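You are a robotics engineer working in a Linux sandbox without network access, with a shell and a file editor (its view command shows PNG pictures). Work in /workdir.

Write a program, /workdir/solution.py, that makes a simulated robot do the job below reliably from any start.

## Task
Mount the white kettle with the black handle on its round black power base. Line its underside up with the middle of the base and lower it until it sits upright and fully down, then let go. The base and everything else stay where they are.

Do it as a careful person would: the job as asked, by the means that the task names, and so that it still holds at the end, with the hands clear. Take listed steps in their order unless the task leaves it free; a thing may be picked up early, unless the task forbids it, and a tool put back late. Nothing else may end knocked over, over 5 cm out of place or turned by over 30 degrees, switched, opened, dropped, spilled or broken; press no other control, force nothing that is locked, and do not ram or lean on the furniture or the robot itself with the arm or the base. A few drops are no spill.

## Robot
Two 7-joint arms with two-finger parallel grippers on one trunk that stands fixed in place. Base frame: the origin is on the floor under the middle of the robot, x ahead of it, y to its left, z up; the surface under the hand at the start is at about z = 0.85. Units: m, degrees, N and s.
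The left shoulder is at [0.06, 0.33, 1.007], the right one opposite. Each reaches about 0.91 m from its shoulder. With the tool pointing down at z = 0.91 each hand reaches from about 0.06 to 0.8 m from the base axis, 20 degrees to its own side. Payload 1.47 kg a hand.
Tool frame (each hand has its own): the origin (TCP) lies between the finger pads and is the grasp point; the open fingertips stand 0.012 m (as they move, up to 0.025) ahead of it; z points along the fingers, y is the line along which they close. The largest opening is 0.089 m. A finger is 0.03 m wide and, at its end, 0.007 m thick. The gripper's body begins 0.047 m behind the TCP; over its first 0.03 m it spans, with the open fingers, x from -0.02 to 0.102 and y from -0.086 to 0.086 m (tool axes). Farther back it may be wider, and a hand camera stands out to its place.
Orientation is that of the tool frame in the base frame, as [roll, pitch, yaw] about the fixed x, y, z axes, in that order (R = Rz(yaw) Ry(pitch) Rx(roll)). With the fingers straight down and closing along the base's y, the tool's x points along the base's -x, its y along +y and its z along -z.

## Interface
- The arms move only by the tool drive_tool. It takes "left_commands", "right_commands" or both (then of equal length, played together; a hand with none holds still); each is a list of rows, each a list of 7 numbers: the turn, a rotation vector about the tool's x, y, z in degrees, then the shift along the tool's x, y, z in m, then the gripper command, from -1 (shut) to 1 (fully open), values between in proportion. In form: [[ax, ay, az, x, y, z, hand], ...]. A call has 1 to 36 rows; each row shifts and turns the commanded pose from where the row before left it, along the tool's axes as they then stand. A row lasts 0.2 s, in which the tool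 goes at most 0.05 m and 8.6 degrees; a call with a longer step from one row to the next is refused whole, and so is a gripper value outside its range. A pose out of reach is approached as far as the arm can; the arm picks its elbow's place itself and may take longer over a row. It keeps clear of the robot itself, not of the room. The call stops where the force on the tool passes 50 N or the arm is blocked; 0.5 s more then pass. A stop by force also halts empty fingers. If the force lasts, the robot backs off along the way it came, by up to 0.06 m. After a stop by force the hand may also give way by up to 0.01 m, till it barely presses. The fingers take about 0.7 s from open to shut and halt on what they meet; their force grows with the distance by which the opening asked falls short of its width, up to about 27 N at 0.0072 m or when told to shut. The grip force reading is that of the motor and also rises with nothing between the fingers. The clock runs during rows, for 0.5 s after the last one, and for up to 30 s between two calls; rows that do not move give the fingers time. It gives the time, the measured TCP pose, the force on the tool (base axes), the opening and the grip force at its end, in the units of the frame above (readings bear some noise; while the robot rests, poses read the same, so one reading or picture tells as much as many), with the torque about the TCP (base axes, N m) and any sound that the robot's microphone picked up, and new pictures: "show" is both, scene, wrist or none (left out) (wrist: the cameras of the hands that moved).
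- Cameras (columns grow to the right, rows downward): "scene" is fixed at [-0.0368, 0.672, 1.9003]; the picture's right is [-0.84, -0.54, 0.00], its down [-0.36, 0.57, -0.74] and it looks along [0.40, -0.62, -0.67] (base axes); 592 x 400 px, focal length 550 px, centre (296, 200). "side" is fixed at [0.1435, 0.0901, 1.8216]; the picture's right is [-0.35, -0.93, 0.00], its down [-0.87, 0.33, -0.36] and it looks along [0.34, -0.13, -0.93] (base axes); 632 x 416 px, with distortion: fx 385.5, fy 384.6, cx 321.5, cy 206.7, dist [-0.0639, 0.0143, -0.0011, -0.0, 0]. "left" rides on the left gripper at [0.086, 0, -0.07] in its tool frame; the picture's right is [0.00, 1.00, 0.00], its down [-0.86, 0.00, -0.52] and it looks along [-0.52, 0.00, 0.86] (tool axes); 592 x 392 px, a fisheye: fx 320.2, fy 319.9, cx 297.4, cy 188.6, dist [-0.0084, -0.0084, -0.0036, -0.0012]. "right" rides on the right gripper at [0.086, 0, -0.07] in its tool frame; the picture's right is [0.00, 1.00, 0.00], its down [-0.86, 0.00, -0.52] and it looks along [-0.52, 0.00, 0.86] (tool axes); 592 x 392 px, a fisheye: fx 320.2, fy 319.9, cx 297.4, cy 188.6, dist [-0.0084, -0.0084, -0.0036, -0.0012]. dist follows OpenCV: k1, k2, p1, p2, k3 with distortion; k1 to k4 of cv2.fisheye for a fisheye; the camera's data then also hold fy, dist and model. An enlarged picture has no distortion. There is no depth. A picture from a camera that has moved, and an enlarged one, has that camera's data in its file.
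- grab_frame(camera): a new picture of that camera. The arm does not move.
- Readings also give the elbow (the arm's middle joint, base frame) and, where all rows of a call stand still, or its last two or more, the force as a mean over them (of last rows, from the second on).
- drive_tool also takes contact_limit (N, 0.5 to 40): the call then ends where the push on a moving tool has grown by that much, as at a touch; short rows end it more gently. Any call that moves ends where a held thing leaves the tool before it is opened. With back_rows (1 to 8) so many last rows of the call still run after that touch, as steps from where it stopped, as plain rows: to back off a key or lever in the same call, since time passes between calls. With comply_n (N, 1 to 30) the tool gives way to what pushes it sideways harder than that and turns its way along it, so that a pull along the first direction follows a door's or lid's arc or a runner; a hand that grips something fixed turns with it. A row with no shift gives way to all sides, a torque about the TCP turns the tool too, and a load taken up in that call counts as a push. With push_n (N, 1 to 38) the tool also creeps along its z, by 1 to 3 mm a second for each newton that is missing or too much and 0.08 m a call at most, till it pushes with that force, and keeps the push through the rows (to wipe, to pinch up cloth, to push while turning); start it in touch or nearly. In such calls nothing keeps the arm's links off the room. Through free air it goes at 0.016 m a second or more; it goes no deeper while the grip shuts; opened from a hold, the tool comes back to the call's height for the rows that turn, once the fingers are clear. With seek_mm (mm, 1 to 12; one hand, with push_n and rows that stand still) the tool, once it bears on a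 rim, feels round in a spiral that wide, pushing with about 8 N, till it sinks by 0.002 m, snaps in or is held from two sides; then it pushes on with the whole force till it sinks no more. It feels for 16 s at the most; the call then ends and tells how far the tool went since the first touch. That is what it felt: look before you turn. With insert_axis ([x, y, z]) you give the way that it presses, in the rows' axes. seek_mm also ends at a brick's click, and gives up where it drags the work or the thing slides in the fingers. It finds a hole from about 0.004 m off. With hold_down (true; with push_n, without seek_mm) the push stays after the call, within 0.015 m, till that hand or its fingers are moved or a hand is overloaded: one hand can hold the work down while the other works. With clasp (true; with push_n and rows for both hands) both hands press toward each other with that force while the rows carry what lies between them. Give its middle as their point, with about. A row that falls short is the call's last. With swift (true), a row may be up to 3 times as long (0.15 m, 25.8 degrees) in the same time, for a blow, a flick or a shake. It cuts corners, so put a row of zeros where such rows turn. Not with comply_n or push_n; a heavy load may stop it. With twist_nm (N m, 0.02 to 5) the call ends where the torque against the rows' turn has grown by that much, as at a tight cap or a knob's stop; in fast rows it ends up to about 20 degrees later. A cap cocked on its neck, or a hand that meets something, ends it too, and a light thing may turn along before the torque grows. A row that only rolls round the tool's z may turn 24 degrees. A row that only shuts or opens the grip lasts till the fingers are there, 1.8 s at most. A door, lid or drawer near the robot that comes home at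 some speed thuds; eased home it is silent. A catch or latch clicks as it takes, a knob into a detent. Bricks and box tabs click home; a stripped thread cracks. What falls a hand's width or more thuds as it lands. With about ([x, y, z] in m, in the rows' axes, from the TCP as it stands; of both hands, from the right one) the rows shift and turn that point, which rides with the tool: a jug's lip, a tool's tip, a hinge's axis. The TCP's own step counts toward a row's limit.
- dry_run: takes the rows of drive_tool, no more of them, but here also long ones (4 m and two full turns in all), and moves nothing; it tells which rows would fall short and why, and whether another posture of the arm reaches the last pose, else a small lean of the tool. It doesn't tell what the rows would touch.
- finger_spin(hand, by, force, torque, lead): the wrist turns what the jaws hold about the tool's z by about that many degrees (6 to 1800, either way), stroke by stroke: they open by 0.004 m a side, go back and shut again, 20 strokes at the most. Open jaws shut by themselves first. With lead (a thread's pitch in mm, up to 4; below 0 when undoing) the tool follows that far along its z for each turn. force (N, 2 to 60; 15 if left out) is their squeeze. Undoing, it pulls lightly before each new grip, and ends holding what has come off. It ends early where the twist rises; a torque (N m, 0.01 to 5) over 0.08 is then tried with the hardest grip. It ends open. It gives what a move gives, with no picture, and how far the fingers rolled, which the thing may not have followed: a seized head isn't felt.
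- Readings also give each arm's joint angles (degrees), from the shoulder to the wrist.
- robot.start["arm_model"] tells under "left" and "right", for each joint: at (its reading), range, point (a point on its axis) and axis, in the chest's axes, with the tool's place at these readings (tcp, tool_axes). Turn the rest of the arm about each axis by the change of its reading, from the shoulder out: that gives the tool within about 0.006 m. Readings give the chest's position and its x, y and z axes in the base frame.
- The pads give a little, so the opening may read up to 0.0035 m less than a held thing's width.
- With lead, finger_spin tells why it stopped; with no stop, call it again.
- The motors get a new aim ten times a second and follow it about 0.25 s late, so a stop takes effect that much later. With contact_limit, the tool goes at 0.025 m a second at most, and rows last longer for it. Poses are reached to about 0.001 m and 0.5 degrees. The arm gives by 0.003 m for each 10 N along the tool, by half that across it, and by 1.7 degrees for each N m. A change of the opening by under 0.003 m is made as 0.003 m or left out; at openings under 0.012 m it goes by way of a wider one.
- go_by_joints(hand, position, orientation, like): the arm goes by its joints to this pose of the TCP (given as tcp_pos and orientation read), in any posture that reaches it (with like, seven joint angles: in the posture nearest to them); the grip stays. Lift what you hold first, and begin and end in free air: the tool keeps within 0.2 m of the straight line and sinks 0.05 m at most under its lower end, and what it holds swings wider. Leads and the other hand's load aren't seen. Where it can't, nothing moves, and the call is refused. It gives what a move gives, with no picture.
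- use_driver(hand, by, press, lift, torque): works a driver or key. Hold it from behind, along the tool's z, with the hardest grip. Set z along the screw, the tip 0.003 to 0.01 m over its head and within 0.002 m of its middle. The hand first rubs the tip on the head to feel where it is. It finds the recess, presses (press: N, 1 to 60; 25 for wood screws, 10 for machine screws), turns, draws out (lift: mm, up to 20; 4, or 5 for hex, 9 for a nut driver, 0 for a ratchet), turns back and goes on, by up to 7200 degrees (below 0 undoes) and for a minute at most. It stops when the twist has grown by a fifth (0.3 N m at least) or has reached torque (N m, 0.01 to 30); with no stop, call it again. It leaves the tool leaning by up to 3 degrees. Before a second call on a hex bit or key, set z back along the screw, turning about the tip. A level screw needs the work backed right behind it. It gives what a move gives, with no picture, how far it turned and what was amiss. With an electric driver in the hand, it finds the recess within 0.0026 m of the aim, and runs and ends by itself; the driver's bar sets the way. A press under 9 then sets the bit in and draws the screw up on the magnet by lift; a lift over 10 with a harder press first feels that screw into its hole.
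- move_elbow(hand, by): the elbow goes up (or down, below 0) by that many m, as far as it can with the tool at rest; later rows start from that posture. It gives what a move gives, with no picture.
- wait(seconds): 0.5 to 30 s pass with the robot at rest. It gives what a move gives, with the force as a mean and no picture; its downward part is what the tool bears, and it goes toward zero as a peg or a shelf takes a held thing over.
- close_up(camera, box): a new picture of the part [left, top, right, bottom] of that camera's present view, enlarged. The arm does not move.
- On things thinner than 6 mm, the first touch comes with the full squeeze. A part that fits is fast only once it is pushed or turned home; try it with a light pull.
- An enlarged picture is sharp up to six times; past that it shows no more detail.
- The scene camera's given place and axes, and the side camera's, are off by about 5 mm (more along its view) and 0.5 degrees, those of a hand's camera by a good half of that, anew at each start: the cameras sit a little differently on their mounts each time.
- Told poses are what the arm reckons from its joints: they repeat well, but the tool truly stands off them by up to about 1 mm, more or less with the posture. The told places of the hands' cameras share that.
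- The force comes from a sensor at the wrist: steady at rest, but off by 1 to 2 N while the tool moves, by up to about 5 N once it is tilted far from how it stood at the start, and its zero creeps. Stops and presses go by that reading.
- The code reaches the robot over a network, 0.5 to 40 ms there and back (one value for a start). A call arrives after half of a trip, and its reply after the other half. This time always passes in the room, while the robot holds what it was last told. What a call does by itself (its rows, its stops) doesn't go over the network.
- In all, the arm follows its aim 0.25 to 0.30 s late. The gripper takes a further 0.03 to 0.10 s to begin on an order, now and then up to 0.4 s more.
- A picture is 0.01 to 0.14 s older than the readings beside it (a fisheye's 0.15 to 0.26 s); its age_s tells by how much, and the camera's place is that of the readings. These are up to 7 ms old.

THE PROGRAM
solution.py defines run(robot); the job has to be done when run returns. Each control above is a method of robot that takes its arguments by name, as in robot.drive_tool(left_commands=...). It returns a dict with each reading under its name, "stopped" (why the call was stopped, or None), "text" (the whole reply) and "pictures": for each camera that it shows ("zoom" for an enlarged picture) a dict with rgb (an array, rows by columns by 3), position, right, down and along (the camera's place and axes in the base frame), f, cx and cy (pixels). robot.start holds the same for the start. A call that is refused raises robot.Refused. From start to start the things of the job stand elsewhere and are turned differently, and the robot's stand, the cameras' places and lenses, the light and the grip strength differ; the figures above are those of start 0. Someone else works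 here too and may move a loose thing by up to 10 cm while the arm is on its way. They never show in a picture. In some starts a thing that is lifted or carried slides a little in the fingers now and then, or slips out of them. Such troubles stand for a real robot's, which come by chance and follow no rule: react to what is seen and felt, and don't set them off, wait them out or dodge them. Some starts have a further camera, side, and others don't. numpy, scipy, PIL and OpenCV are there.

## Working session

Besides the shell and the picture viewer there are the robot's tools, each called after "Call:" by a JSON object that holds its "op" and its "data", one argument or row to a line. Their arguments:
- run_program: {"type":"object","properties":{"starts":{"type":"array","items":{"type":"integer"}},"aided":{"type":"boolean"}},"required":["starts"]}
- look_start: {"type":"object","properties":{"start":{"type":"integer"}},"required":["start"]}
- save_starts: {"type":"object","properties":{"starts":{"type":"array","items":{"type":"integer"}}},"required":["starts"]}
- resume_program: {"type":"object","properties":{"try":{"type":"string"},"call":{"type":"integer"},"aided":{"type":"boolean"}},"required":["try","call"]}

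Start 0 reads:
time: 0.0
left_tcp_pos: [0.3593, 0.1552, 1.0872]
left_orientation: [180.0, 0.0, 180.0]
left_force: [0.0, 0.0, 0.0]
left_wrist_torque: [0.0, 0.0, 0.0]
left_gripper_width: 0.0888
left_grasp_force: 0.0
left_joint angles: [45.8, -26.1, -11.9, 121.6, -5.2, 84.0, -144.4]
left_elbow: [0.01, 0.397, 1.293]
right_tcp_pos: [0.3596, -0.1545, 1.0971]
right_orientation: [180.0, 0.0, 180.0]
right_force: [0.0, 0.0, 0.0]
right_wrist_torque: [0.0, 0.0, 0.0]
right_gripper_width: 0.0888
right_grasp_force: 0.0
right_joint angles: [62.0, -28.0, -23.6, 119.4, -10.9, 86.6, -138.4]
right_elbow: [0.034, -0.4239, 1.2881]
chest position: [-0.0, -0.0, 1.0069]
chest axes: [[1.0, -0.0002, 0.0], [0.0002, 1.0, 0.0], [0.0, 0.0, 1.0]]
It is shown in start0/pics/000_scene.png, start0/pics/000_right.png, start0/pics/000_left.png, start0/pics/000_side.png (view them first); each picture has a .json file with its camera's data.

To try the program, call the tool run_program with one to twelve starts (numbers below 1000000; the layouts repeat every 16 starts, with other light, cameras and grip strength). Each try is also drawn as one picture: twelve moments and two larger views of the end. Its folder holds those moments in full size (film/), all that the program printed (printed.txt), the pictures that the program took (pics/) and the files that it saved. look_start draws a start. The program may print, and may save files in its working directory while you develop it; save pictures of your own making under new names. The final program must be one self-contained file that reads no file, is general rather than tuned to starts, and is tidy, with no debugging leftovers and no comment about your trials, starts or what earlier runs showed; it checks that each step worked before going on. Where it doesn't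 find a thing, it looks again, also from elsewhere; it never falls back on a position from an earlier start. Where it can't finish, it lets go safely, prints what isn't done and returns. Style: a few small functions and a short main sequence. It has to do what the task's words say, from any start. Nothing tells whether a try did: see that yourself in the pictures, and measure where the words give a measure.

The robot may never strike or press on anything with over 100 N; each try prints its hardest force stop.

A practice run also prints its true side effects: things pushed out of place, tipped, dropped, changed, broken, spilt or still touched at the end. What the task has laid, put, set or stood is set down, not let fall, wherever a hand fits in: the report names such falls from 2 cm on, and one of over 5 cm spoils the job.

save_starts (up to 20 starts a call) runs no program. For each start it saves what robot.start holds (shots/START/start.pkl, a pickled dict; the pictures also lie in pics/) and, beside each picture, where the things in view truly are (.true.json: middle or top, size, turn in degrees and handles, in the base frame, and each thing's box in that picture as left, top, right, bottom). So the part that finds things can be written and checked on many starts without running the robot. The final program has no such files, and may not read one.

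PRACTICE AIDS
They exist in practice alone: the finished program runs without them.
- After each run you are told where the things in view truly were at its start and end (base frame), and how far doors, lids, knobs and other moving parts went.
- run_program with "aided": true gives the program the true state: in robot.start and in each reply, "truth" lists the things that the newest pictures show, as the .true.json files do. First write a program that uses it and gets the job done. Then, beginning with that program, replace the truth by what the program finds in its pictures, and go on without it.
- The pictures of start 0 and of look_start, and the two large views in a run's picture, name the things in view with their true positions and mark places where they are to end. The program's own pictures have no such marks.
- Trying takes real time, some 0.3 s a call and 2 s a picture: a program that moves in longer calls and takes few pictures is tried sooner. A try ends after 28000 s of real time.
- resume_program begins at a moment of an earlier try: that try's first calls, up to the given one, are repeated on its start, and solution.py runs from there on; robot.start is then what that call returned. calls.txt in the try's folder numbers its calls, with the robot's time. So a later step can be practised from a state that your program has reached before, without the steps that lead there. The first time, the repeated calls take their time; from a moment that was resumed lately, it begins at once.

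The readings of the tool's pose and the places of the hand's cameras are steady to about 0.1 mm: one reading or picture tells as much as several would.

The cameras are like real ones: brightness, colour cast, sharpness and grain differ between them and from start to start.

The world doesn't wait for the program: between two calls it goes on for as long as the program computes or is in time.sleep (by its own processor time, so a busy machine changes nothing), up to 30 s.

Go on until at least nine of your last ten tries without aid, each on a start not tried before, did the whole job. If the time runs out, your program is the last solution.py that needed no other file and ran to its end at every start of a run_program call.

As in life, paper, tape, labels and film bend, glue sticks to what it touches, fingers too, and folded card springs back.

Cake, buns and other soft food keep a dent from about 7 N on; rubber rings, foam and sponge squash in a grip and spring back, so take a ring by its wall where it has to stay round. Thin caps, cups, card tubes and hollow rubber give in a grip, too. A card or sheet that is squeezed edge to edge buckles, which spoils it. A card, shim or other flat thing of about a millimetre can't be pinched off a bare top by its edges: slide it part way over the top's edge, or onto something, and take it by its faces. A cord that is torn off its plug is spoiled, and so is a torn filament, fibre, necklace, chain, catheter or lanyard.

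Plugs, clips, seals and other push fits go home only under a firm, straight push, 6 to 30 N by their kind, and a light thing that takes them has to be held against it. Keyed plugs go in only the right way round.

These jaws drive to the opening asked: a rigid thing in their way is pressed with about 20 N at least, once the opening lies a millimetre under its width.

```bash
cd /workdir; ls -laR . | head -50; cat start0/pics/*.json; nproc; python3 -c "import cv2, scipy, numpy; print(cv2.__version__, scipy.__version__, numpy.__version__)"
```

```text
.:
total 16
drwxr-xr-x  4 agent agent 4096 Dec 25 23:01 .
drwxr-xr-x 22 root  root  4096 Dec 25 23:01 ..
drwxr-xr-x  2 agent agent 4096 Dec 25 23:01 pics
drwxr-xr-x  3 agent agent 4096 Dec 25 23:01 start0

./pics:
total 8
drwxr-xr-x 2 agent agent 4096 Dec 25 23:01 .
drwxr-xr-x 4 agent agent 4096 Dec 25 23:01 ..

./start0:
total 12
drwxr-xr-x 3 agent agent 4096 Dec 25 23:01 .
drwxr-xr-x 4 agent agent 4096 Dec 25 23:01 ..
drwxr-xr-x 2 agent agent 4096 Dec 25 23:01 pics

./start0/pics:
total 1360
drwxr-xr-x 2 agent agent   4096 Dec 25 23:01 .
drwxr-xr-x 3 agent agent   4096 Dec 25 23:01 ..
-rw-r--r-- 1 agent agent    274 Jan  1  1970 000_left.json
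-rw-r--r-- 1 agent agent 283923 Jan  1  1970 000_left.png
-rw-r--r-- 1 agent agent    270 Jan  1  1970 000_right.json
-rw-r--r-- 1 agent agent 310405 Jan  1  1970 000_right.png
-rw-r--r-- 1 agent agent    198 Jan  1  1970 000_scene.json
-rw-r--r-- 1 agent agent 312828 Jan  1  1970 000_scene.png
-rw-r--r-- 1 agent agent    275 Jan  1  1970 000_side.json
-rw-r--r-- 1 agent agent 451503 Jan  1  1970 000_side.png
{"position": [0.2719, 0.1556, 1.159], "right": [0.0021, 1.0, -0.0016], "down": [0.8565, -0.001, 0.5161], "along": [0.5161, -0.0025, -0.8565], "f": 320.2, "cx": 297.4, "cy": 188.6, "fy": 319.9, "dist": [-0.0084, -0.0084, -0.0036, -0.0012], "model": "fisheye", "age_s": 0.176}{"position": [0.2726, -0.153, 1.1683], "right": [0.0014, 1.0, -0.0022], "down": [0.8559, 0.0, 0.5171], "along": [0.5171, -0.0026, -0.8559], "f": 320.2, "cx": 297.4, "cy": 188.6, "fy": 319.9, "dist": [-0.0084, -0.0084, -0.0036, -0.0012], "model": "fisheye", "age_s": 0.2}{"position": [-0.0368, 0.672, 1.9003], "right": [-0.8417, -0.5399, 0.0], "down": [-0.363, 0.5659, -0.7402], "along": [0.3997, -0.6231, -0.6723], "f": 549.5, "cx": 296.0, "cy": 200.0, "age_s": 0.044}{"position": [0.1435, 0.0901, 1.8216], "right": [-0.3549, -0.9349, 0.0], "down": [-0.8708, 0.3305, -0.364], "along": [0.3403, -0.1292, -0.9314], "f": 385.5, "cx": 321.5, "cy": 206.7, "fy": 384.6, "dist": [-0.0639, 0.0143, -0.0011, -0.0, 0], "model": "radial", "age_s": 0.047}2
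4.12.0 1.16.1 2.3.5
```

View /workdir/start0/pics/000_scene.png

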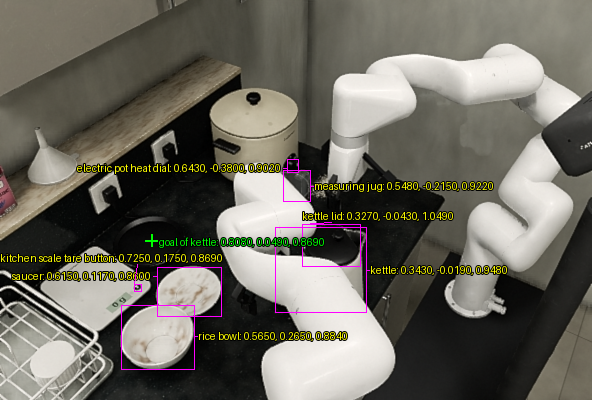

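View /workdir/start0/pics/000_side.png

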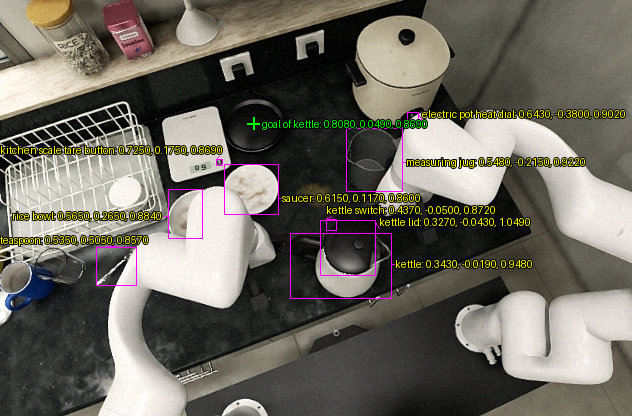

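View /workdir/start0/pics/000_left.png

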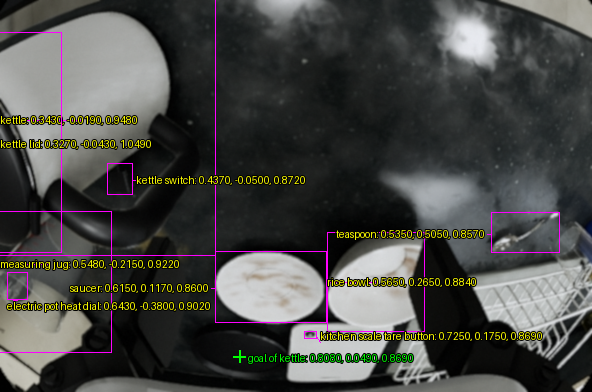

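View /workdir/start0/pics/000_right.png

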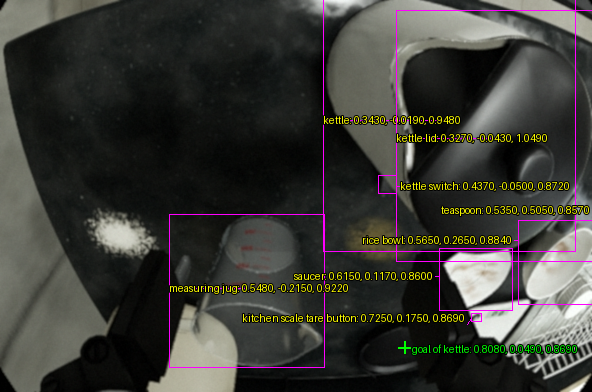

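Call:
{"op": "save_starts", "data": {
  "starts": [0,1,2,3,4,5,6,7,8,9,10,11,12,13,14,15]
}}

```text
shots/0: start.pkl, pics/000_scene.true.json, pics/000_right.true.json, pics/000_left.true.json, pics/000_side.true.json
shots/1: start.pkl, pics/000_scene.true.json, pics/000_right.true.json, pics/000_left.true.json, pics/000_side.true.json
shots/2: start.pkl, pics/000_scene.true.json, pics/000_right.true.json, pics/000_left.true.json
shots/3: start.pkl, pics/000_scene.true.json, pics/000_right.true.json, pics/000_left.true.json, pics/000_side.true.json
shots/4: start.pkl, pics/000_scene.true.json, pics/000_right.true.json, pics/000_left.true.json, pics/000_side.true.json
shots/5: start.pkl, pics/000_scene.true.json, pics/000_right.true.json, pics/000_left.true.json, pics/000_side.true.json
shots/6: start.pkl, pics/000_scene.true.json, pics/000_right.true.json, pics/000_left.true.json
start 7: the simulator could not run this start; take another
shots/8: start.pkl, pics/000_scene.true.json, pics/000_right.true.json, pics/000_left.true.json, pics/000_side.true.json
shots/9: start.pkl, pics/000_scene.true.json, pics/000_right.true.json, pics/000_left.true.json, pics/000_side.true.json
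shots/10: start.pkl, pics/000_scene.true.json, pics/000_right.true.json, pics/000_left.true.json
shots/11: start.pkl, pics/000_scene.true.json, pics/000_right.true.json, pics/000_left.true.json
shots/12: start.pkl, pics/000_scene.true.json, pics/000_right.true.json, pics/000_left.true.json
shots/13: start.pkl, pics/000_scene.true.json, pics/000_right.true.json, pics/000_left.true.json, pics/000_side.true.json
shots/14: start.pkl, pics/000_scene.true.json, pics/000_right.true.json, pics/000_left.true.json, pics/000_side.true.json
shots/15: start.pkl, pics/000_scene.true.json, pics/000_right.true.json, pics/000_left.true.json, pics/000_side.true.json
```

```bash
cd /workdir; ls shots/0 shots/0/pics; cat shots/0/pics/000_scene.true.json; echo; cat shots/0/pics/000_side.true.json; python3 -c "
import pickle
d=pickle.load(open('shots/0/start.pkl','rb'))
for k,v in d.items():
    if k=='pictures':
        for c,p in v.items(): print(c,{a:(b if a!='rgb' else b.shape) for a,b in p.items()})
    else: print(k,':',v)
"
```

```text
shots/0:
pics
start.pkl

shots/0/pics:
000_left.json
000_left.png
000_left.true.json
000_right.json
000_right.png
000_right.true.json
000_scene.json
000_scene.png
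000_scene.true.json
000_side.json
000_side.png
000_side.true.json
{"time_s": 0.0, "things": [{"name": "kettle", "centre": [0.343, -0.019, 0.948], "size": [0.219, 0.156, 0.196], "yaw": 58.0, "tilt": 0, "foot_top_z": [0.85, 1.046], "handles": [[0.392, 0.06, 0.963]], "box": [275, 227, 366, 312]}, {"name": "kettle base", "top": [0.808, 0.049, 0.867], "size": [0.02, 0.02], "yaw": -166.0}, {"name": "kettle lid", "centre": [0.327, -0.043, 1.049], "handles": [[0.319, -0.057, 1.072]], "moves": "turns", "axis": [-0.85, 0.53, 0.0], "pivot": [0.358, 0.006, 1.049], "now": -0.0, "shut_open": [0.0, 82.0], "box": [302, 224, 360, 266]}, {"name": "kettle switch", "centre": [0.437, -0.05, 0.872], "handles": [[0.442, -0.05, 0.876]], "moves": "turns", "axis": [0.03, 1.0, 0.0], "pivot": [0.398, -0.048, 0.872], "now": -0.0, "shut_open": [0.0, 14.0]}, {"name": "measuring jug", "centre": [0.548, -0.215, 0.922], "size": [0.173, 0.12, 0.145], "yaw": -90.0, "tilt": 0, "foot_top_z": [0.85, 0.995], "handles": [[0.548, -0.295, 0.93]], "box": [283, 170, 310, 201]}, {"name": "rice bowl", "centre": [0.565, 0.265, 0.884], "size": [0.15, 0.148, 0.068], "yaw": -90.0, "tilt": 0, "foot_top_z": [0.85, 0.918], "box": [121, 305, 194, 369]}, {"name": "saucer", "centre": [0.615, 0.117, 0.86], "size": [0.15, 0.148, 0.02], "yaw": -90.0, "tilt": 0, "foot_top_z": [0.85, 0.87], "box": [157, 267, 221, 316]}, {"name": "electric pot heat dial", "centre": [0.643, -0.38, 0.902], "handles": [[0.644, -0.38, 0.902]], "moves": "turns", "axis": [-1.0, 0.0, 0.0], "pivot": [0.653, -0.38, 0.902], "now": 210.0, "shut_open": [210.0, 0.0], "box": [287, 159, 298, 172]}, {"name": "kitchen scale tare button", "centre": [0.725, 0.175, 0.869], "handles": [[0.725, 0.175, 0.871]], "moves": "slides", "axis": [0.0, 0.0, -1.0], "now": -0.0, "shut_open":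 [0.0, 0.002], "box": [134, 284, 141, 291]}, {"name": "teaspoon", "centre": [0.535, 0.505, 0.857], "size": [0.14, 0.029, 0.014], "yaw": -68.0, "tilt": 0, "foot_top_z": [0.85, 0.864], "handles": [[0.528, 0.523, 0.857]]}]}
{"time_s": 0.0, "things": [{"name": "kettle", "centre": [0.343, -0.019, 0.948], "size": [0.219, 0.156, 0.196], "yaw": 58.0, "tilt": 0, "foot_top_z": [0.85, 1.046], "handles": [[0.392, 0.06, 0.963]], "box": [290, 233, 391, 298]}, {"name": "kettle base", "top": [0.808, 0.049, 0.867], "size": [0.02, 0.02], "yaw": -166.0}, {"name": "kettle lid", "centre": [0.327, -0.043, 1.049], "handles": [[0.319, -0.057, 1.072]], "moves": "turns", "axis": [-0.85, 0.53, 0.0], "pivot": [0.358, 0.006, 1.049], "now": -0.0, "shut_open": [0.0, 82.0], "box": [320, 220, 375, 275]}, {"name": "kettle switch", "centre": [0.437, -0.05, 0.872], "handles": [[0.442, -0.05, 0.876]], "moves": "turns", "axis": [0.03, 1.0, 0.0], "pivot": [0.398, -0.048, 0.872], "now": -0.0, "shut_open": [0.0, 14.0], "box": [326, 219, 336, 230]}, {"name": "measuring jug", "centre": [0.548, -0.215, 0.922], "size": [0.173, 0.12, 0.145], "yaw": -90.0, "tilt": 0, "foot_top_z": [0.85, 0.995], "handles": [[0.548, -0.295, 0.93]], "box": [346, 128, 402, 191]}, {"name": "rice bowl", "centre": [0.565, 0.265, 0.884], "size": [0.15, 0.148, 0.068], "yaw": -90.0, "tilt": 0, "foot_top_z": [0.85, 0.918], "box": [168, 189, 202, 238]}, {"name": "saucer", "centre": [0.615, 0.117, 0.86], "size": [0.15, 0.148, 0.02], "yaw": -90.0, "tilt": 0, "foot_top_z": [0.85, 0.87], "box": [224, 164, 278, 214]}, {"name": "electric pot heat dial", "centre": [0.643, -0.38, 0.902], "handles": [[0.644, -0.38, 0.902]], "moves": "turns", "axis": [-1.0, 0.0, 0.0], "pivot": [0.653, -0.38, 0.902], "now": 210.0, "shut_open": [210.0, 0.0], "box": [407, 112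, 418, 122]}, {"name": "kitchen scale tare button", "centre": [0.725, 0.175, 0.869], "handles": [[0.725, 0.175, 0.871]], "moves": "slides", "axis": [0.0, 0.0, -1.0], "now": -0.0, "shut_open": [0.0, 0.002], "box": [216, 159, 222, 165]}, {"name": "teaspoon", "centre": [0.535, 0.505, 0.857], "size": [0.14, 0.029, 0.014], "yaw": -68.0, "tilt": 0, "foot_top_z": [0.85, 0.864], "handles": [[0.528, 0.523, 0.857]], "box": [96, 247, 136, 285]}]}stopped : None
text : time: 0.0
left_tcp_pos: [0.3593, 0.1552, 1.0872]
left_orientation: [180.0, 0.0, 180.0]
left_force: [0.0, 0.0, 0.0]
left_wrist_torque: [0.0, 0.0, 0.0]
left_gripper_width: 0.0888
left_grasp_force: 0.0
left_joint angles: [45.8, -26.1, -11.9, 121.6, -5.2, 84.0, -144.4]
left_elbow: [0.01, 0.397, 1.293]
right_tcp_pos: [0.3596, -0.1545, 1.0971]
right_orientation: [180.0, 0.0, 180.0]
right_force: [0.0, 0.0, 0.0]
right_wrist_torque: [0.0, 0.0, 0.0]
right_gripper_width: 0.0888
right_grasp_force: 0.0
right_joint angles: [62.0, -28.0, -23.6, 119.4, -10.9, 86.6, -138.4]
right_elbow: [0.034, -0.4239, 1.2881]
chest position: [-0.0, -0.0, 1.0069]
chest axes: [[1.0, -0.0002, 0.0], [0.0002, 1.0, 0.0], [0.0, 0.0, 1.0]]
time : 0.0
left_tcp_pos : [0.3593, 0.1552, 1.0872]
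left_orientation : [180.0, 0.0, 180.0]
left_force : [0.0, 0.0, 0.0]
left_wrist_torque : [0.0, 0.0, 0.0]
left_gripper_width : 0.0888
left_grasp_force : 0.0
left_joint angles : [45.8, -26.1, -11.9, 121.6, -5.2, 84.0, -144.4]
left_elbow : [0.01, 0.397, 1.293]
right_tcp_pos : [0.3596, -0.1545, 1.0971]
right_orientation : [180.0, 0.0, 180.0]
right_force : [0.0, 0.0, 0.0]
right_wrist_torque : [0.0, 0.0, 0.0]
right_gripper_width : 0.0888
right_grasp_force : 0.0
right_joint angles : [62.0, -28.0, -23.6, 119.4, -10.9, 86.6, -138.4]
right_elbow : [0.034, -0.4239, 1.2881]
chest position : [-0.0, -0.0, 1.0069]
chest axes : [[1.0, -0.0002, 0.0], [0.0002, 1.0, 0.0], [0.0, 0.0, 1.0]]
scene {'position': array([-0.0368,  0.672 ,  1.9003]), 'right': array([-0.8417, -0.5399,  0.    ]), 'down': array([-0.363 ,  0.5659, -0.7402]), 'along': array([ 0.3997, -0.6231, -0.6723]), 'f': 549.5, 'cx': 296.0, 'cy': 200.0, 'age_s': 0.044, 'rgb': (400, 592, 3)}
right {'position': array([ 0.2726, -0.153 ,  1.1683]), 'right': array([ 0.0014,  1.    , -0.0022]), 'down': array([0.8559, 0.    , 0.5171]), 'along': array([ 0.5171, -0.0026, -0.8559]), 'f': 320.2, 'cx': 297.4, 'cy': 188.6, 'fy': 319.9, 'dist': array([-0.0084, -0.0084, -0.0036, -0.0012]), 'model': 'fisheye', 'age_s': 0.2, 'rgb': (392, 592, 3)}
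left {'position': array([0.2719, 0.1556, 1.159 ]), 'right': array([ 0.0021,  1.    , -0.0016]), 'down': array([ 0.8565, -0.001 ,  0.5161]), 'along': array([ 0.5161, -0.0025, -0.8565]), 'f': 320.2, 'cx': 297.4, 'cy': 188.6, 'fy': 319.9, 'dist': array([-0.0084, -0.0084, -0.0036, -0.0012]), 'model': 'fisheye', 'age_s': 0.176, 'rgb': (392, 592, 3)}
side {'position': array([0.1435, 0.0901, 1.8216]), 'right': array([-0.3549, -0.9349,  0.    ]), 'down': array([-0.8708,  0.3305, -0.364 ]), 'along': array([ 0.3403, -0.1292, -0.9314]), 'f': 385.5, 'cx': 321.5, 'cy': 206.7, 'fy': 384.6, 'dist': array([-0.0639,  0.0143, -0.0011, -0.    ,  0.    ]), 'model': 'radial', 'age_s': 0.047, 'rgb': (416, 632, 3)}
arm_model : {'left': {'at': [45.83, -26.12, -11.93, 121.6, -5.24, 84.05, -144.37], 'range': [[-175.0, 175.0], [-116.0, 118.0], [-175.0, 175.0], [-3.0, 181.0], [-175.0, 175.0], [-95.0, 178.0], [-175.0, 175.0]], 'point': [[0.06, 0.33, 0.0], [0.06, 0.33, 0.0], [-0.0299, 0.4225, 0.2631], [0.01, 0.397, 0.2857], [0.2975, 0.1996, 0.327], [0.2975, 0.1996, 0.327], [0.3593, 0.1553, 0.23]], 'axis': [[0.0, 0.0, -1.0], [0.7173, 0.6968, 0.0], [0.3068, -0.3158, -0.8979], [0.5725, 0.8148, -0.091], [-0.8084, 0.5795, 0.1036], [0.5826, 0.8127, -0.0001], [0.0, 0.0001, 1.0]], 'slides': [False, False, False, False, False, False, False], 'tcp': [0.3593, 0.1553, 0.0802], 'tool_axes': [[-1.0, 0.0001, 0.0], [0.0001, 1.0, -0.0001], [0.0, -0.0001, -1.0]]}, 'right': {'at': [62.03, -27.99, -23.57, 119.43, -10.89, 86.6, -138.43], 'range': [[-175.0, 175.0], [-116.0, 118.0], [-175.0, 175.0], [-3.0, 181.0], [-175.0, 175.0], [-95.0, 178.0], [-175.0, 175.0]], 'point': [[0.06, -0.33, 0.0], [0.06, -0.33, 0.0], [-0.0045, -0.4514, 0.2587], [0.034, -0.4238, 0.2813], [0.3027, -0.2046, 0.337], [0.3027, -0.2046, 0.337], [0.3596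, -0.1542, 0.24]], 'axis': [[0.0, 0.0, 1.0], [-0.8832, 0.469, 0.0], [-0.2201, -0.4145, 0.8831], [-0.6439, 0.7417, 0.1877], [0.7464, 0.6629, -0.0592], [-0.6641, 0.7476, -0.001], [0.0008, -0.0006, -1.0]], 'slides': [False, False, False, False, False, False, False], 'tcp': [0.3597, -0.1543, 0.0902], 'tool_axes': [[-1.0, -0.0008, -0.0008], [-0.0008, 1.0, -0.0006], [0.0008, -0.0006, -1.0]]}}
```

```bash
cd /workdir; cat > show.py <<'E'
import json,glob,pickle,sys,os
import numpy as np
ss=sorted(int(s) for s in os.listdir('shots'))
for s in ss:
    if not os.path.exists(f'shots/{s}/start.pkl'): continue
    th={}
    for f in glob.glob(f'shots/{s}/pics/*.true.json'):
        for t in json.load(open(f))['things']: th[t['name']]=t
    d=pickle.load(open(f'shots/{s}/start.pkl','rb'))
    k=th.get('kettle');b=th.get('kettle base')
    print(s,'K',k and (k['centre'],k['size'],k['yaw'],k['foot_top_z'],k['handles']),'B',b and (b['top'],b['yaw']))
    print('    L',d['left_tcp_pos'],d['left_orientation'],'R',d['right_tcp_pos'],d['right_orientation'],'chest',d['chest position'], 'scene',d['pictures']['scene']['position'],d['pictures']['scene']['f'], 'side' in d['pictures'] and d['pictures']['side']['position'])
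    print('    ',[(n,t.get('centre')) for n,t in th.items() if not n.startswith('kettle b') and n!='kettle'])
E
python3 show.py
cat > mont.py <<'E'
import sys,cv2,numpy as np
def mont(files,out,cols=2,scale=1.0):
    ims=[cv2.imread(f) if isinstance(f,str) else f for f in files]
    ims=[i for i in ims if i is not None]
    ims=[cv2.resize(i,None,fx=scale,fy=scale,interpolation=cv2.INTER_CUBIC if scale>1 else cv2.INTER_AREA) for i in ims]
    h=max(i.shape[0] for i in ims);w=max(i.shape[1] for i in ims)
    rows=(len(ims)+cols-1)//cols
    M=np.zeros((rows*h,cols*w,3),np.uint8)
    for n,i in enumerate(ims):
        M[n//cols*h:n//cols*h+i.shape[0],n%cols*w:n%cols*w+i.shape[1]]=i
    cv2.imwrite(out,M)
if __name__=='__main__':
    mont(sys.argv[4:],sys.argv[1],int(sys.argv[2]),float(sys.argv[3]))
E
mkdir -p v; python3 mont.py v/sc_a.png 3 1 shots/{0,1,2,3,4,5,6,8,9}/pics/000_scene.png;python3 mont.py v/sc_b.png 3 1 shots/{10,11,12,13,14,15}/pics/000_scene.png
```

```text
0 K ([0.343, -0.019, 0.948], [0.219, 0.156, 0.196], 58.0, [0.85, 1.046], [[0.392, 0.06, 0.963]]) B ([0.808, 0.049, 0.867], -166.0)
    L [0.3593, 0.1552, 1.0872] [180.0, 0.0, 180.0] R [0.3596, -0.1545, 1.0971] [180.0, 0.0, 180.0] chest [-0.0, -0.0, 1.0069] scene [-0.0368  0.672   1.9003] 549.5 [0.1435 0.0901 1.8216]
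     [('kettle lid', [0.327, -0.043, 1.049]), ('kettle switch', [0.437, -0.05, 0.872]), ('measuring jug', [0.548, -0.215, 0.922]), ('rice bowl', [0.565, 0.265, 0.884]), ('saucer', [0.615, 0.117, 0.86]), ('electric pot heat dial', [0.643, -0.38, 0.902]), ('kitchen scale tare button', [0.725, 0.175, 0.869]), ('teaspoon', [0.535, 0.505, 0.857])]
1 K ([0.3, 0.052, 0.948], [0.219, 0.156, 0.196], -94.0, [0.85, 1.046], [[0.293, -0.042, 0.963]]) B ([0.74, 0.028, 0.867], -90.0)
    L [0.3621, 0.1504, 1.0991] [179.9, 0.0, -179.9] R [0.3607, -0.1518, 1.1666] [180.0, 0.0, -180.0] chest [0.0, 0.0001, 1.0068] scene [ 0.6413 -0.5643  1.5931] 549.5 [0.125  0.0085 1.8224]
     [('kettle lid', [0.302, 0.079, 1.049]), ('kettle switch', [0.202, 0.034, 0.872]), ('measuring jug', [0.548, -0.165, 0.922]), ('rice bowl', [0.565, 0.315, 0.884]), ('saucer', [0.615, 0.167, 0.86]), ('electric pot heat dial', [0.643, -0.33, 0.902]), ('kitchen scale tare button', [0.725, 0.221, 0.869])]
2 K ([0.42, 0.103, 0.948], [0.219, 0.156, 0.196], -88.0, [0.85, 1.046], [[0.424, 0.01, 0.963]]) B ([0.74, 0.028, 0.867], -90.0)
    L [0.349, 0.1777, 1.0976] [-180.0, 0.0, 180.0] R [0.3678, -0.1341, 1.1454] [-180.0, 0.0, 180.0] chest [0.0, 0.0001, 1.0069] scene [0.6931 0.6915 1.9312] 549.5 False
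     [('kettle lid', [0.42, 0.131, 1.049]), ('kettle switch', [0.325, 0.076, 0.872]), ('measuring jug', [0.548, -0.165, 0.922]), ('rice bowl', [0.565, 0.315, 0.884]), ('saucer', [0.615, 0.167, 0.86]), ('electric pot heat dial', [0.643, -0.33, 0.902]), ('kitchen scale tare button', [0.725, 0.221, 0.869])]
3 K ([0.324, -0.01, 0.948], [0.219, 0.156, 0.196], -101.0, [0.85, 1.046], [[0.307, -0.102, 0.963]]) B ([0.815, -0.024, 0.869], -126.0)
    L [0.3525, 0.1702, 1.1306] [179.9, 0.1, 179.8] R [0.37, -0.1287, 1.1408] [-180.0, 0.0, -180.0] chest [0.0001, -0.0, 1.0068] scene [0.166  0.4466 1.7376] 549.5 [ 0.2073 -0.1614  1.8517]
     [('kettle lid', [0.33, 0.018, 1.049]), ('measuring jug', [0.548, -0.215, 0.922]), ('kettle switch', [0.225, -0.015, 0.872]), ('rice bowl', [0.565, 0.265, 0.884]), ('saucer', [0.615, 0.117, 0.86]), ('electric pot heat dial', [0.643, -0.38, 0.902])]
4 K ([0.325, 0.141, 0.948], [0.219, 0.156, 0.196], -171.0, [0.85, 1.046], [[0.233, 0.127, 0.963]]) B ([0.833, 0.059, 0.867], 48.0)
    L [0.3397, 0.1956, 1.1888] [-180.0, 0.0, -180.0] R [0.3877, -0.0549, 1.1212] [-179.9, 0.1, 179.9] chest [0.0001, -0.0, 1.007] scene [0.4928 0.7892 1.5454] 509.8 [ 0.1952 -0.0096  1.8516]
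     [('kettle lid', [0.353, 0.145, 1.049]), ('measuring jug', [0.548, -0.115, 0.922]), ('kettle switch', [0.286, 0.233, 0.872]), ('electric pot heat dial', [0.643, -0.28, 0.902]), ('rice bowl', [0.565, 0.365, 0.884]), ('saucer', [0.615, 0.217, 0.86])]
5 K ([0.335, 0.144, 0.948], [0.219, 0.156, 0.196], 7.0, [0.85, 1.046], [[0.428, 0.155, 0.963]]) B ([0.74, 0.078, 0.867], -90.0)
    L [0.3354, 0.2017, 1.1226] [179.8, -0.1, -180.0] R [0.384, -0.0766, 1.1099] [180.0, 0.0, -179.9] chest [0.0001, 0.0001, 1.007] scene [0.7027 0.6446 1.5543] 549.5 [0.248  0.0309 1.8352]
     [('kettle lid', [0.307, 0.141, 1.049]), ('measuring jug', [0.548, -0.115, 0.922]), ('kettle switch', [0.371, 0.051, 0.872]), ('rice bowl', [0.565, 0.365, 0.884]), ('saucer', [0.615, 0.217, 0.86]), ('electric pot heat dial', [0.643, -0.28, 0.902]), ('electric pot lid', [0.773, -0.28, 1.065])]Traceback (most recent call last):
  File "/workdir/show.py", line 11, in <module>
    print(s,'K',k and (k['centre'],k['size'],k['yaw'],k['foot_top_z'],k['handles']),'B',b and (b['top'],b['yaw']))
                                                                                               ~^^^^^^^
KeyError: 'top'
```

View /workdir/v/sc_a.png

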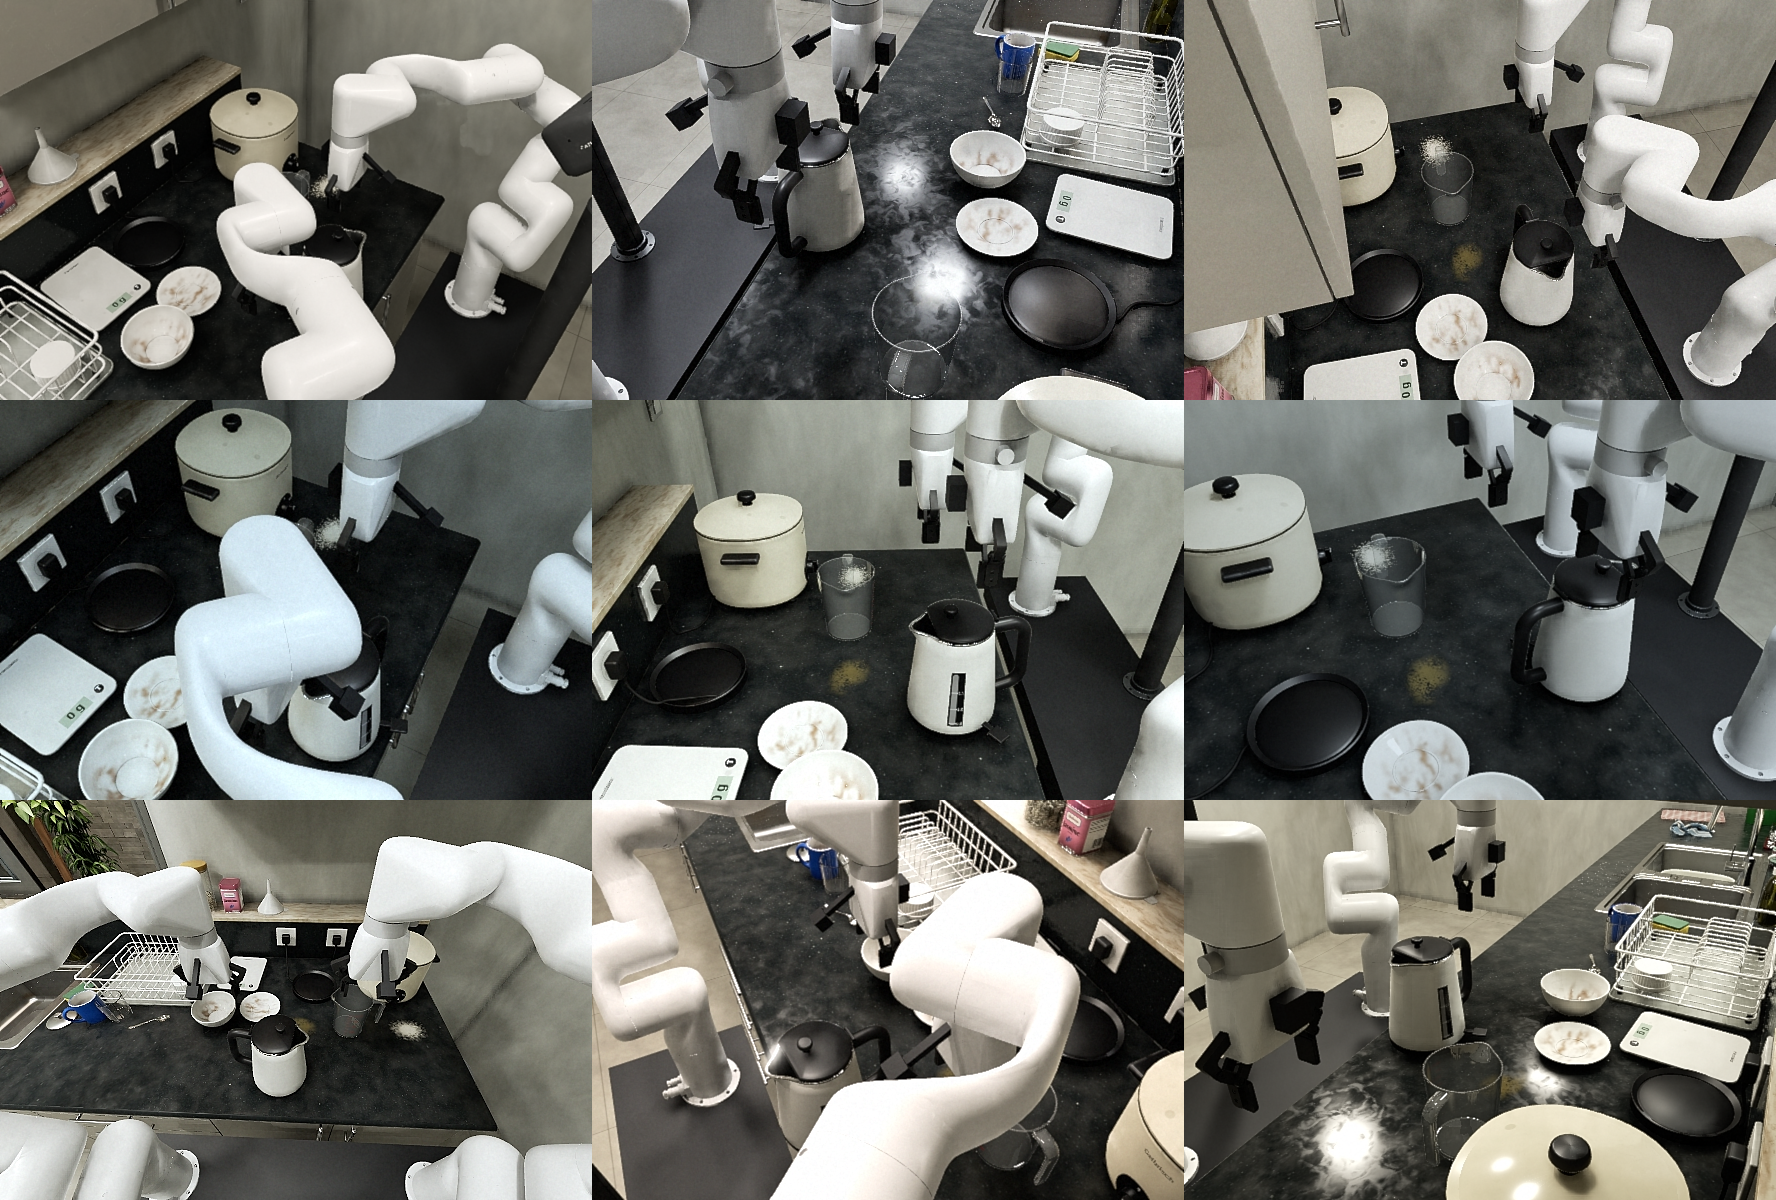

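View /workdir/v/sc_b.png

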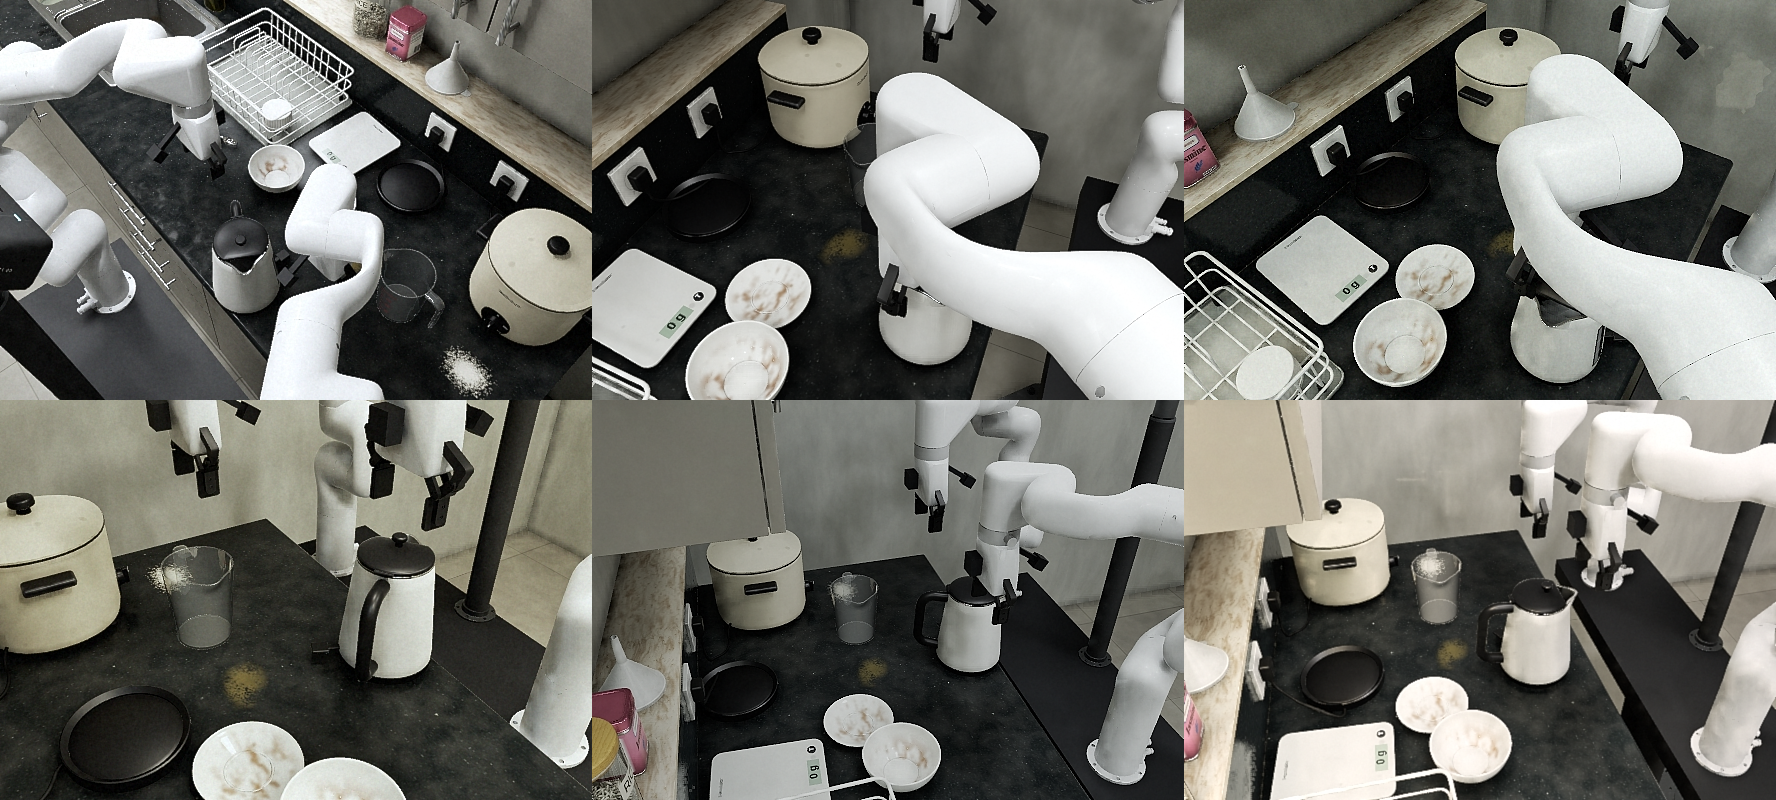

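```bash
cd /workdir; cat > show.py <<'E'
import json,glob,pickle,sys,os
import numpy as np
ss=sorted(int(s) for s in os.listdir('shots'))
if len(sys.argv)>1: ss=[int(a) for a in sys.argv[1:]]
for s in ss:
    if not os.path.exists(f'shots/{s}/start.pkl'): continue
    th={}
    for f in glob.glob(f'shots/{s}/pics/*.true.json'):
        for t in json.load(open(f))['things']: th[t['name']]=t
    d=pickle.load(open(f'shots/{s}/start.pkl','rb'))
    k=th.get('kettle');b=th.get('kettle base')
    print(s,'K',k and (k['centre'],k['yaw'],k['foot_top_z']),'B',b and {a:c for a,c in b.items() if a not in('name','box')}, 'saucer',th.get('saucer',{}).get('centre'))
    print('    L',d['left_tcp_pos'],'R',d['right_tcp_pos'],'scene',d['pictures']['scene']['position'],d['pictures']['scene']['f'], 'side' in d['pictures'] and d['pictures']['side']['position'], d['pictures']['left']['f'],d['pictures']['left']['rgb'].shape, d['pictures']['left'].get('model'))
E
python3 show.py; python3 mont.py v/sd.png 3 1 shots/{0,1,3,4,5,8,9,13,14}/pics/000_side.png
```

```text
0 K ([0.343, -0.019, 0.948], 58.0, [0.85, 1.046]) B {'top': [0.808, 0.049, 0.867], 'size': [0.02, 0.02], 'yaw': -166.0} saucer [0.615, 0.117, 0.86]
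    L [0.3593, 0.1552, 1.0872] R [0.3596, -0.1545, 1.0971] scene [-0.0368  0.672   1.9003] 549.5 [0.1435 0.0901 1.8216] 320.2 (392, 592, 3) fisheye
1 K ([0.3, 0.052, 0.948], -94.0, [0.85, 1.046]) B {'top': [0.74, 0.028, 0.867], 'size': [0.02, 0.02], 'yaw': -90.0} saucer [0.615, 0.167, 0.86]
    L [0.3621, 0.1504, 1.0991] R [0.3607, -0.1518, 1.1666] scene [ 0.6413 -0.5643  1.5931] 549.5 [0.125  0.0085 1.8224] 320.2 (392, 592, 3) fisheye
2 K ([0.42, 0.103, 0.948], -88.0, [0.85, 1.046]) B {'top': [0.74, 0.028, 0.867], 'size': [0.02, 0.02], 'yaw': -90.0} saucer [0.615, 0.167, 0.86]
    L [0.349, 0.1777, 1.0976] R [0.3678, -0.1341, 1.1454] scene [0.6931 0.6915 1.9312] 549.5 False 320.2 (392, 592, 3) fisheye
3 K ([0.324, -0.01, 0.948], -101.0, [0.85, 1.046]) B {'top': [0.815, -0.024, 0.869], 'size': [0.02, 0.02], 'yaw': -126.0} saucer [0.615, 0.117, 0.86]
    L [0.3525, 0.1702, 1.1306] R [0.37, -0.1287, 1.1408] scene [0.166  0.4466 1.7376] 549.5 [ 0.2073 -0.1614  1.8517] 320.2 (392, 592, 3) fisheye
4 K ([0.325, 0.141, 0.948], -171.0, [0.85, 1.046]) B {'top': [0.833, 0.059, 0.867], 'size': [0.02, 0.02], 'yaw': 48.0} saucer [0.615, 0.217, 0.86]
    L [0.3397, 0.1956, 1.1888] R [0.3877, -0.0549, 1.1212] scene [0.4928 0.7892 1.5454] 509.8 [ 0.1952 -0.0096  1.8516] 320.2 (392, 592, 3) fisheye
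5 K ([0.335, 0.144, 0.948], 7.0, [0.85, 1.046]) B {'top': [0.74, 0.078, 0.867], 'size': [0.02, 0.02], 'yaw': -90.0} saucer [0.615, 0.217, 0.86]
    L [0.3354, 0.2017, 1.1226] R [0.384, -0.0766, 1.1099] scene [0.7027 0.6446 1.5543] 549.5 [0.248  0.0309 1.8352] 320.2 (392, 592, 3) fisheye
6 K ([0.317, 0.101, 0.948], 83.0, [0.85, 1.046]) B {'centre': [0.692, -0.036, 0.861], 'size': [0.179, 0.179, 0.023], 'yaw': -19.0, 'tilt': 0, 'foot_top_z': [0.85, 0.873]} saucer [0.565, 0.167, 0.86]
    L [0.4034, 0.2269, 1.0969] R [0.3672, -0.1346, 1.1487] scene [-0.0191  0.004   1.5051] 234.5 False 320.2 (392, 592, 3) fisheye
8 K ([0.268, 0.08, 0.948], 5.0, [0.85, 1.046]) B {'top': [0.773, 0.048, 0.867], 'size': [0.02, 0.02], 'yaw': -110.0} saucer [0.565, 0.217, 0.86]
    L [0.406, 0.2216, 1.0878] R [0.3687, -0.1331, 1.154] scene [ 0.1225 -0.4385  1.7006] 537.3 [0.3532 0.135  2.2487] 320.2 (392, 592, 3) fisheye
9 K ([0.338, 0.158, 0.948], 77.0, [0.85, 1.046]) B {'top': [0.846, 0.139, 0.867], 'size': [0.02, 0.02], 'yaw': 179.0} saucer [0.615, 0.217, 0.86]
    L [0.3653, 0.2842, 1.1077] R [0.434, -0.3302, 1.0955] scene [ 0.8837 -0.6724  1.488 ] 549.5 [ 0.6186 -0.2857  1.8745] 320.2 (392, 592, 3) fisheye
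10 K ([0.323, 0.092, 0.948], 60.0, [0.85, 1.046]) B {'top': [0.82, 0.011, 0.868], 'size': [0.02, 0.02], 'yaw': -151.0} saucer [0.615, 0.117, 0.86]
    L [0.3314, 0.2083, 1.1676] R [0.3722, -0.122, 1.0983] scene [-0.014  -0.4817  2.0303] 549.5 False 320.2 (392, 592, 3) fisheye
11 K ([0.408, 0.135, 0.948], -54.0, [0.85, 1.046]) B {'top': [0.9, 0.081, 0.867], 'size': [0.02, 0.02], 'yaw': -164.0} saucer [0.665, 0.217, 0.86]
    L [0.3995, 0.2335, 1.0926] R [0.5496, -0.3305, 1.096] scene [0.289  0.5731 1.6132] 488.9 False 320.2 (392, 592, 3) fisheye
12 K ([0.319, 0.116, 0.948], -84.0, [0.85, 1.046]) B {'top': [0.81, 0.02, 0.867], 'size': [0.02, 0.02], 'yaw': -154.0} saucer [0.565, 0.167, 0.86]
    L [0.3424, 0.1896, 1.1262] R [0.4335, -0.3305, 1.0961] scene [0.2061 0.5228 1.6349] 474.1 False 320.2 (392, 592, 3) fisheye
13 K ([0.28, 0.128, 0.948], 35.0, [0.85, 1.046]) B {'centre': [0.69, 0.078, 0.861], 'size': [0.179, 0.179, 0.023], 'yaw': -90.0, 'tilt': 0, 'foot_top_z': [0.85, 0.873]} saucer [0.565, 0.217, 0.86]
    L [0.3333, 0.2054, 1.1926] R [0.4858, -0.0954, 1.1478] scene [0.7522 0.6581 1.471 ] 549.5 [ 0.1344 -0.0722  1.8084] 320.2 (392, 592, 3) fisheye
14 K ([0.33, 0.005, 0.948], -18.0, [0.85, 1.046]) B {'top': [0.859, -0.003, 0.867], 'size': [0.02, 0.02], 'yaw': -158.0} saucer [0.615, 0.167, 0.86]
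    L [0.3477, 0.1799, 1.1293] R [0.3736, -0.1163, 1.18] scene [0.7871 0.9842 1.7508] 549.5 [0.224  0.1288 1.8758] 320.2 (392, 592, 3) fisheye
15 K ([0.447, 0.084, 0.948], 0.0, [0.85, 1.046]) B {'top': [0.844, 0.04, 0.867], 'size': [0.02, 0.02], 'yaw': -1.0} saucer [0.665, 0.167, 0.86]
    L [0.3512, 0.1717, 1.1668] R [0.3701, -0.1301, 1.0957] scene [0.7424 0.9259 1.7409] 549.5 [ 0.6475 -0.0741  1.8381] 320.2 (392, 592, 3) fisheye
```

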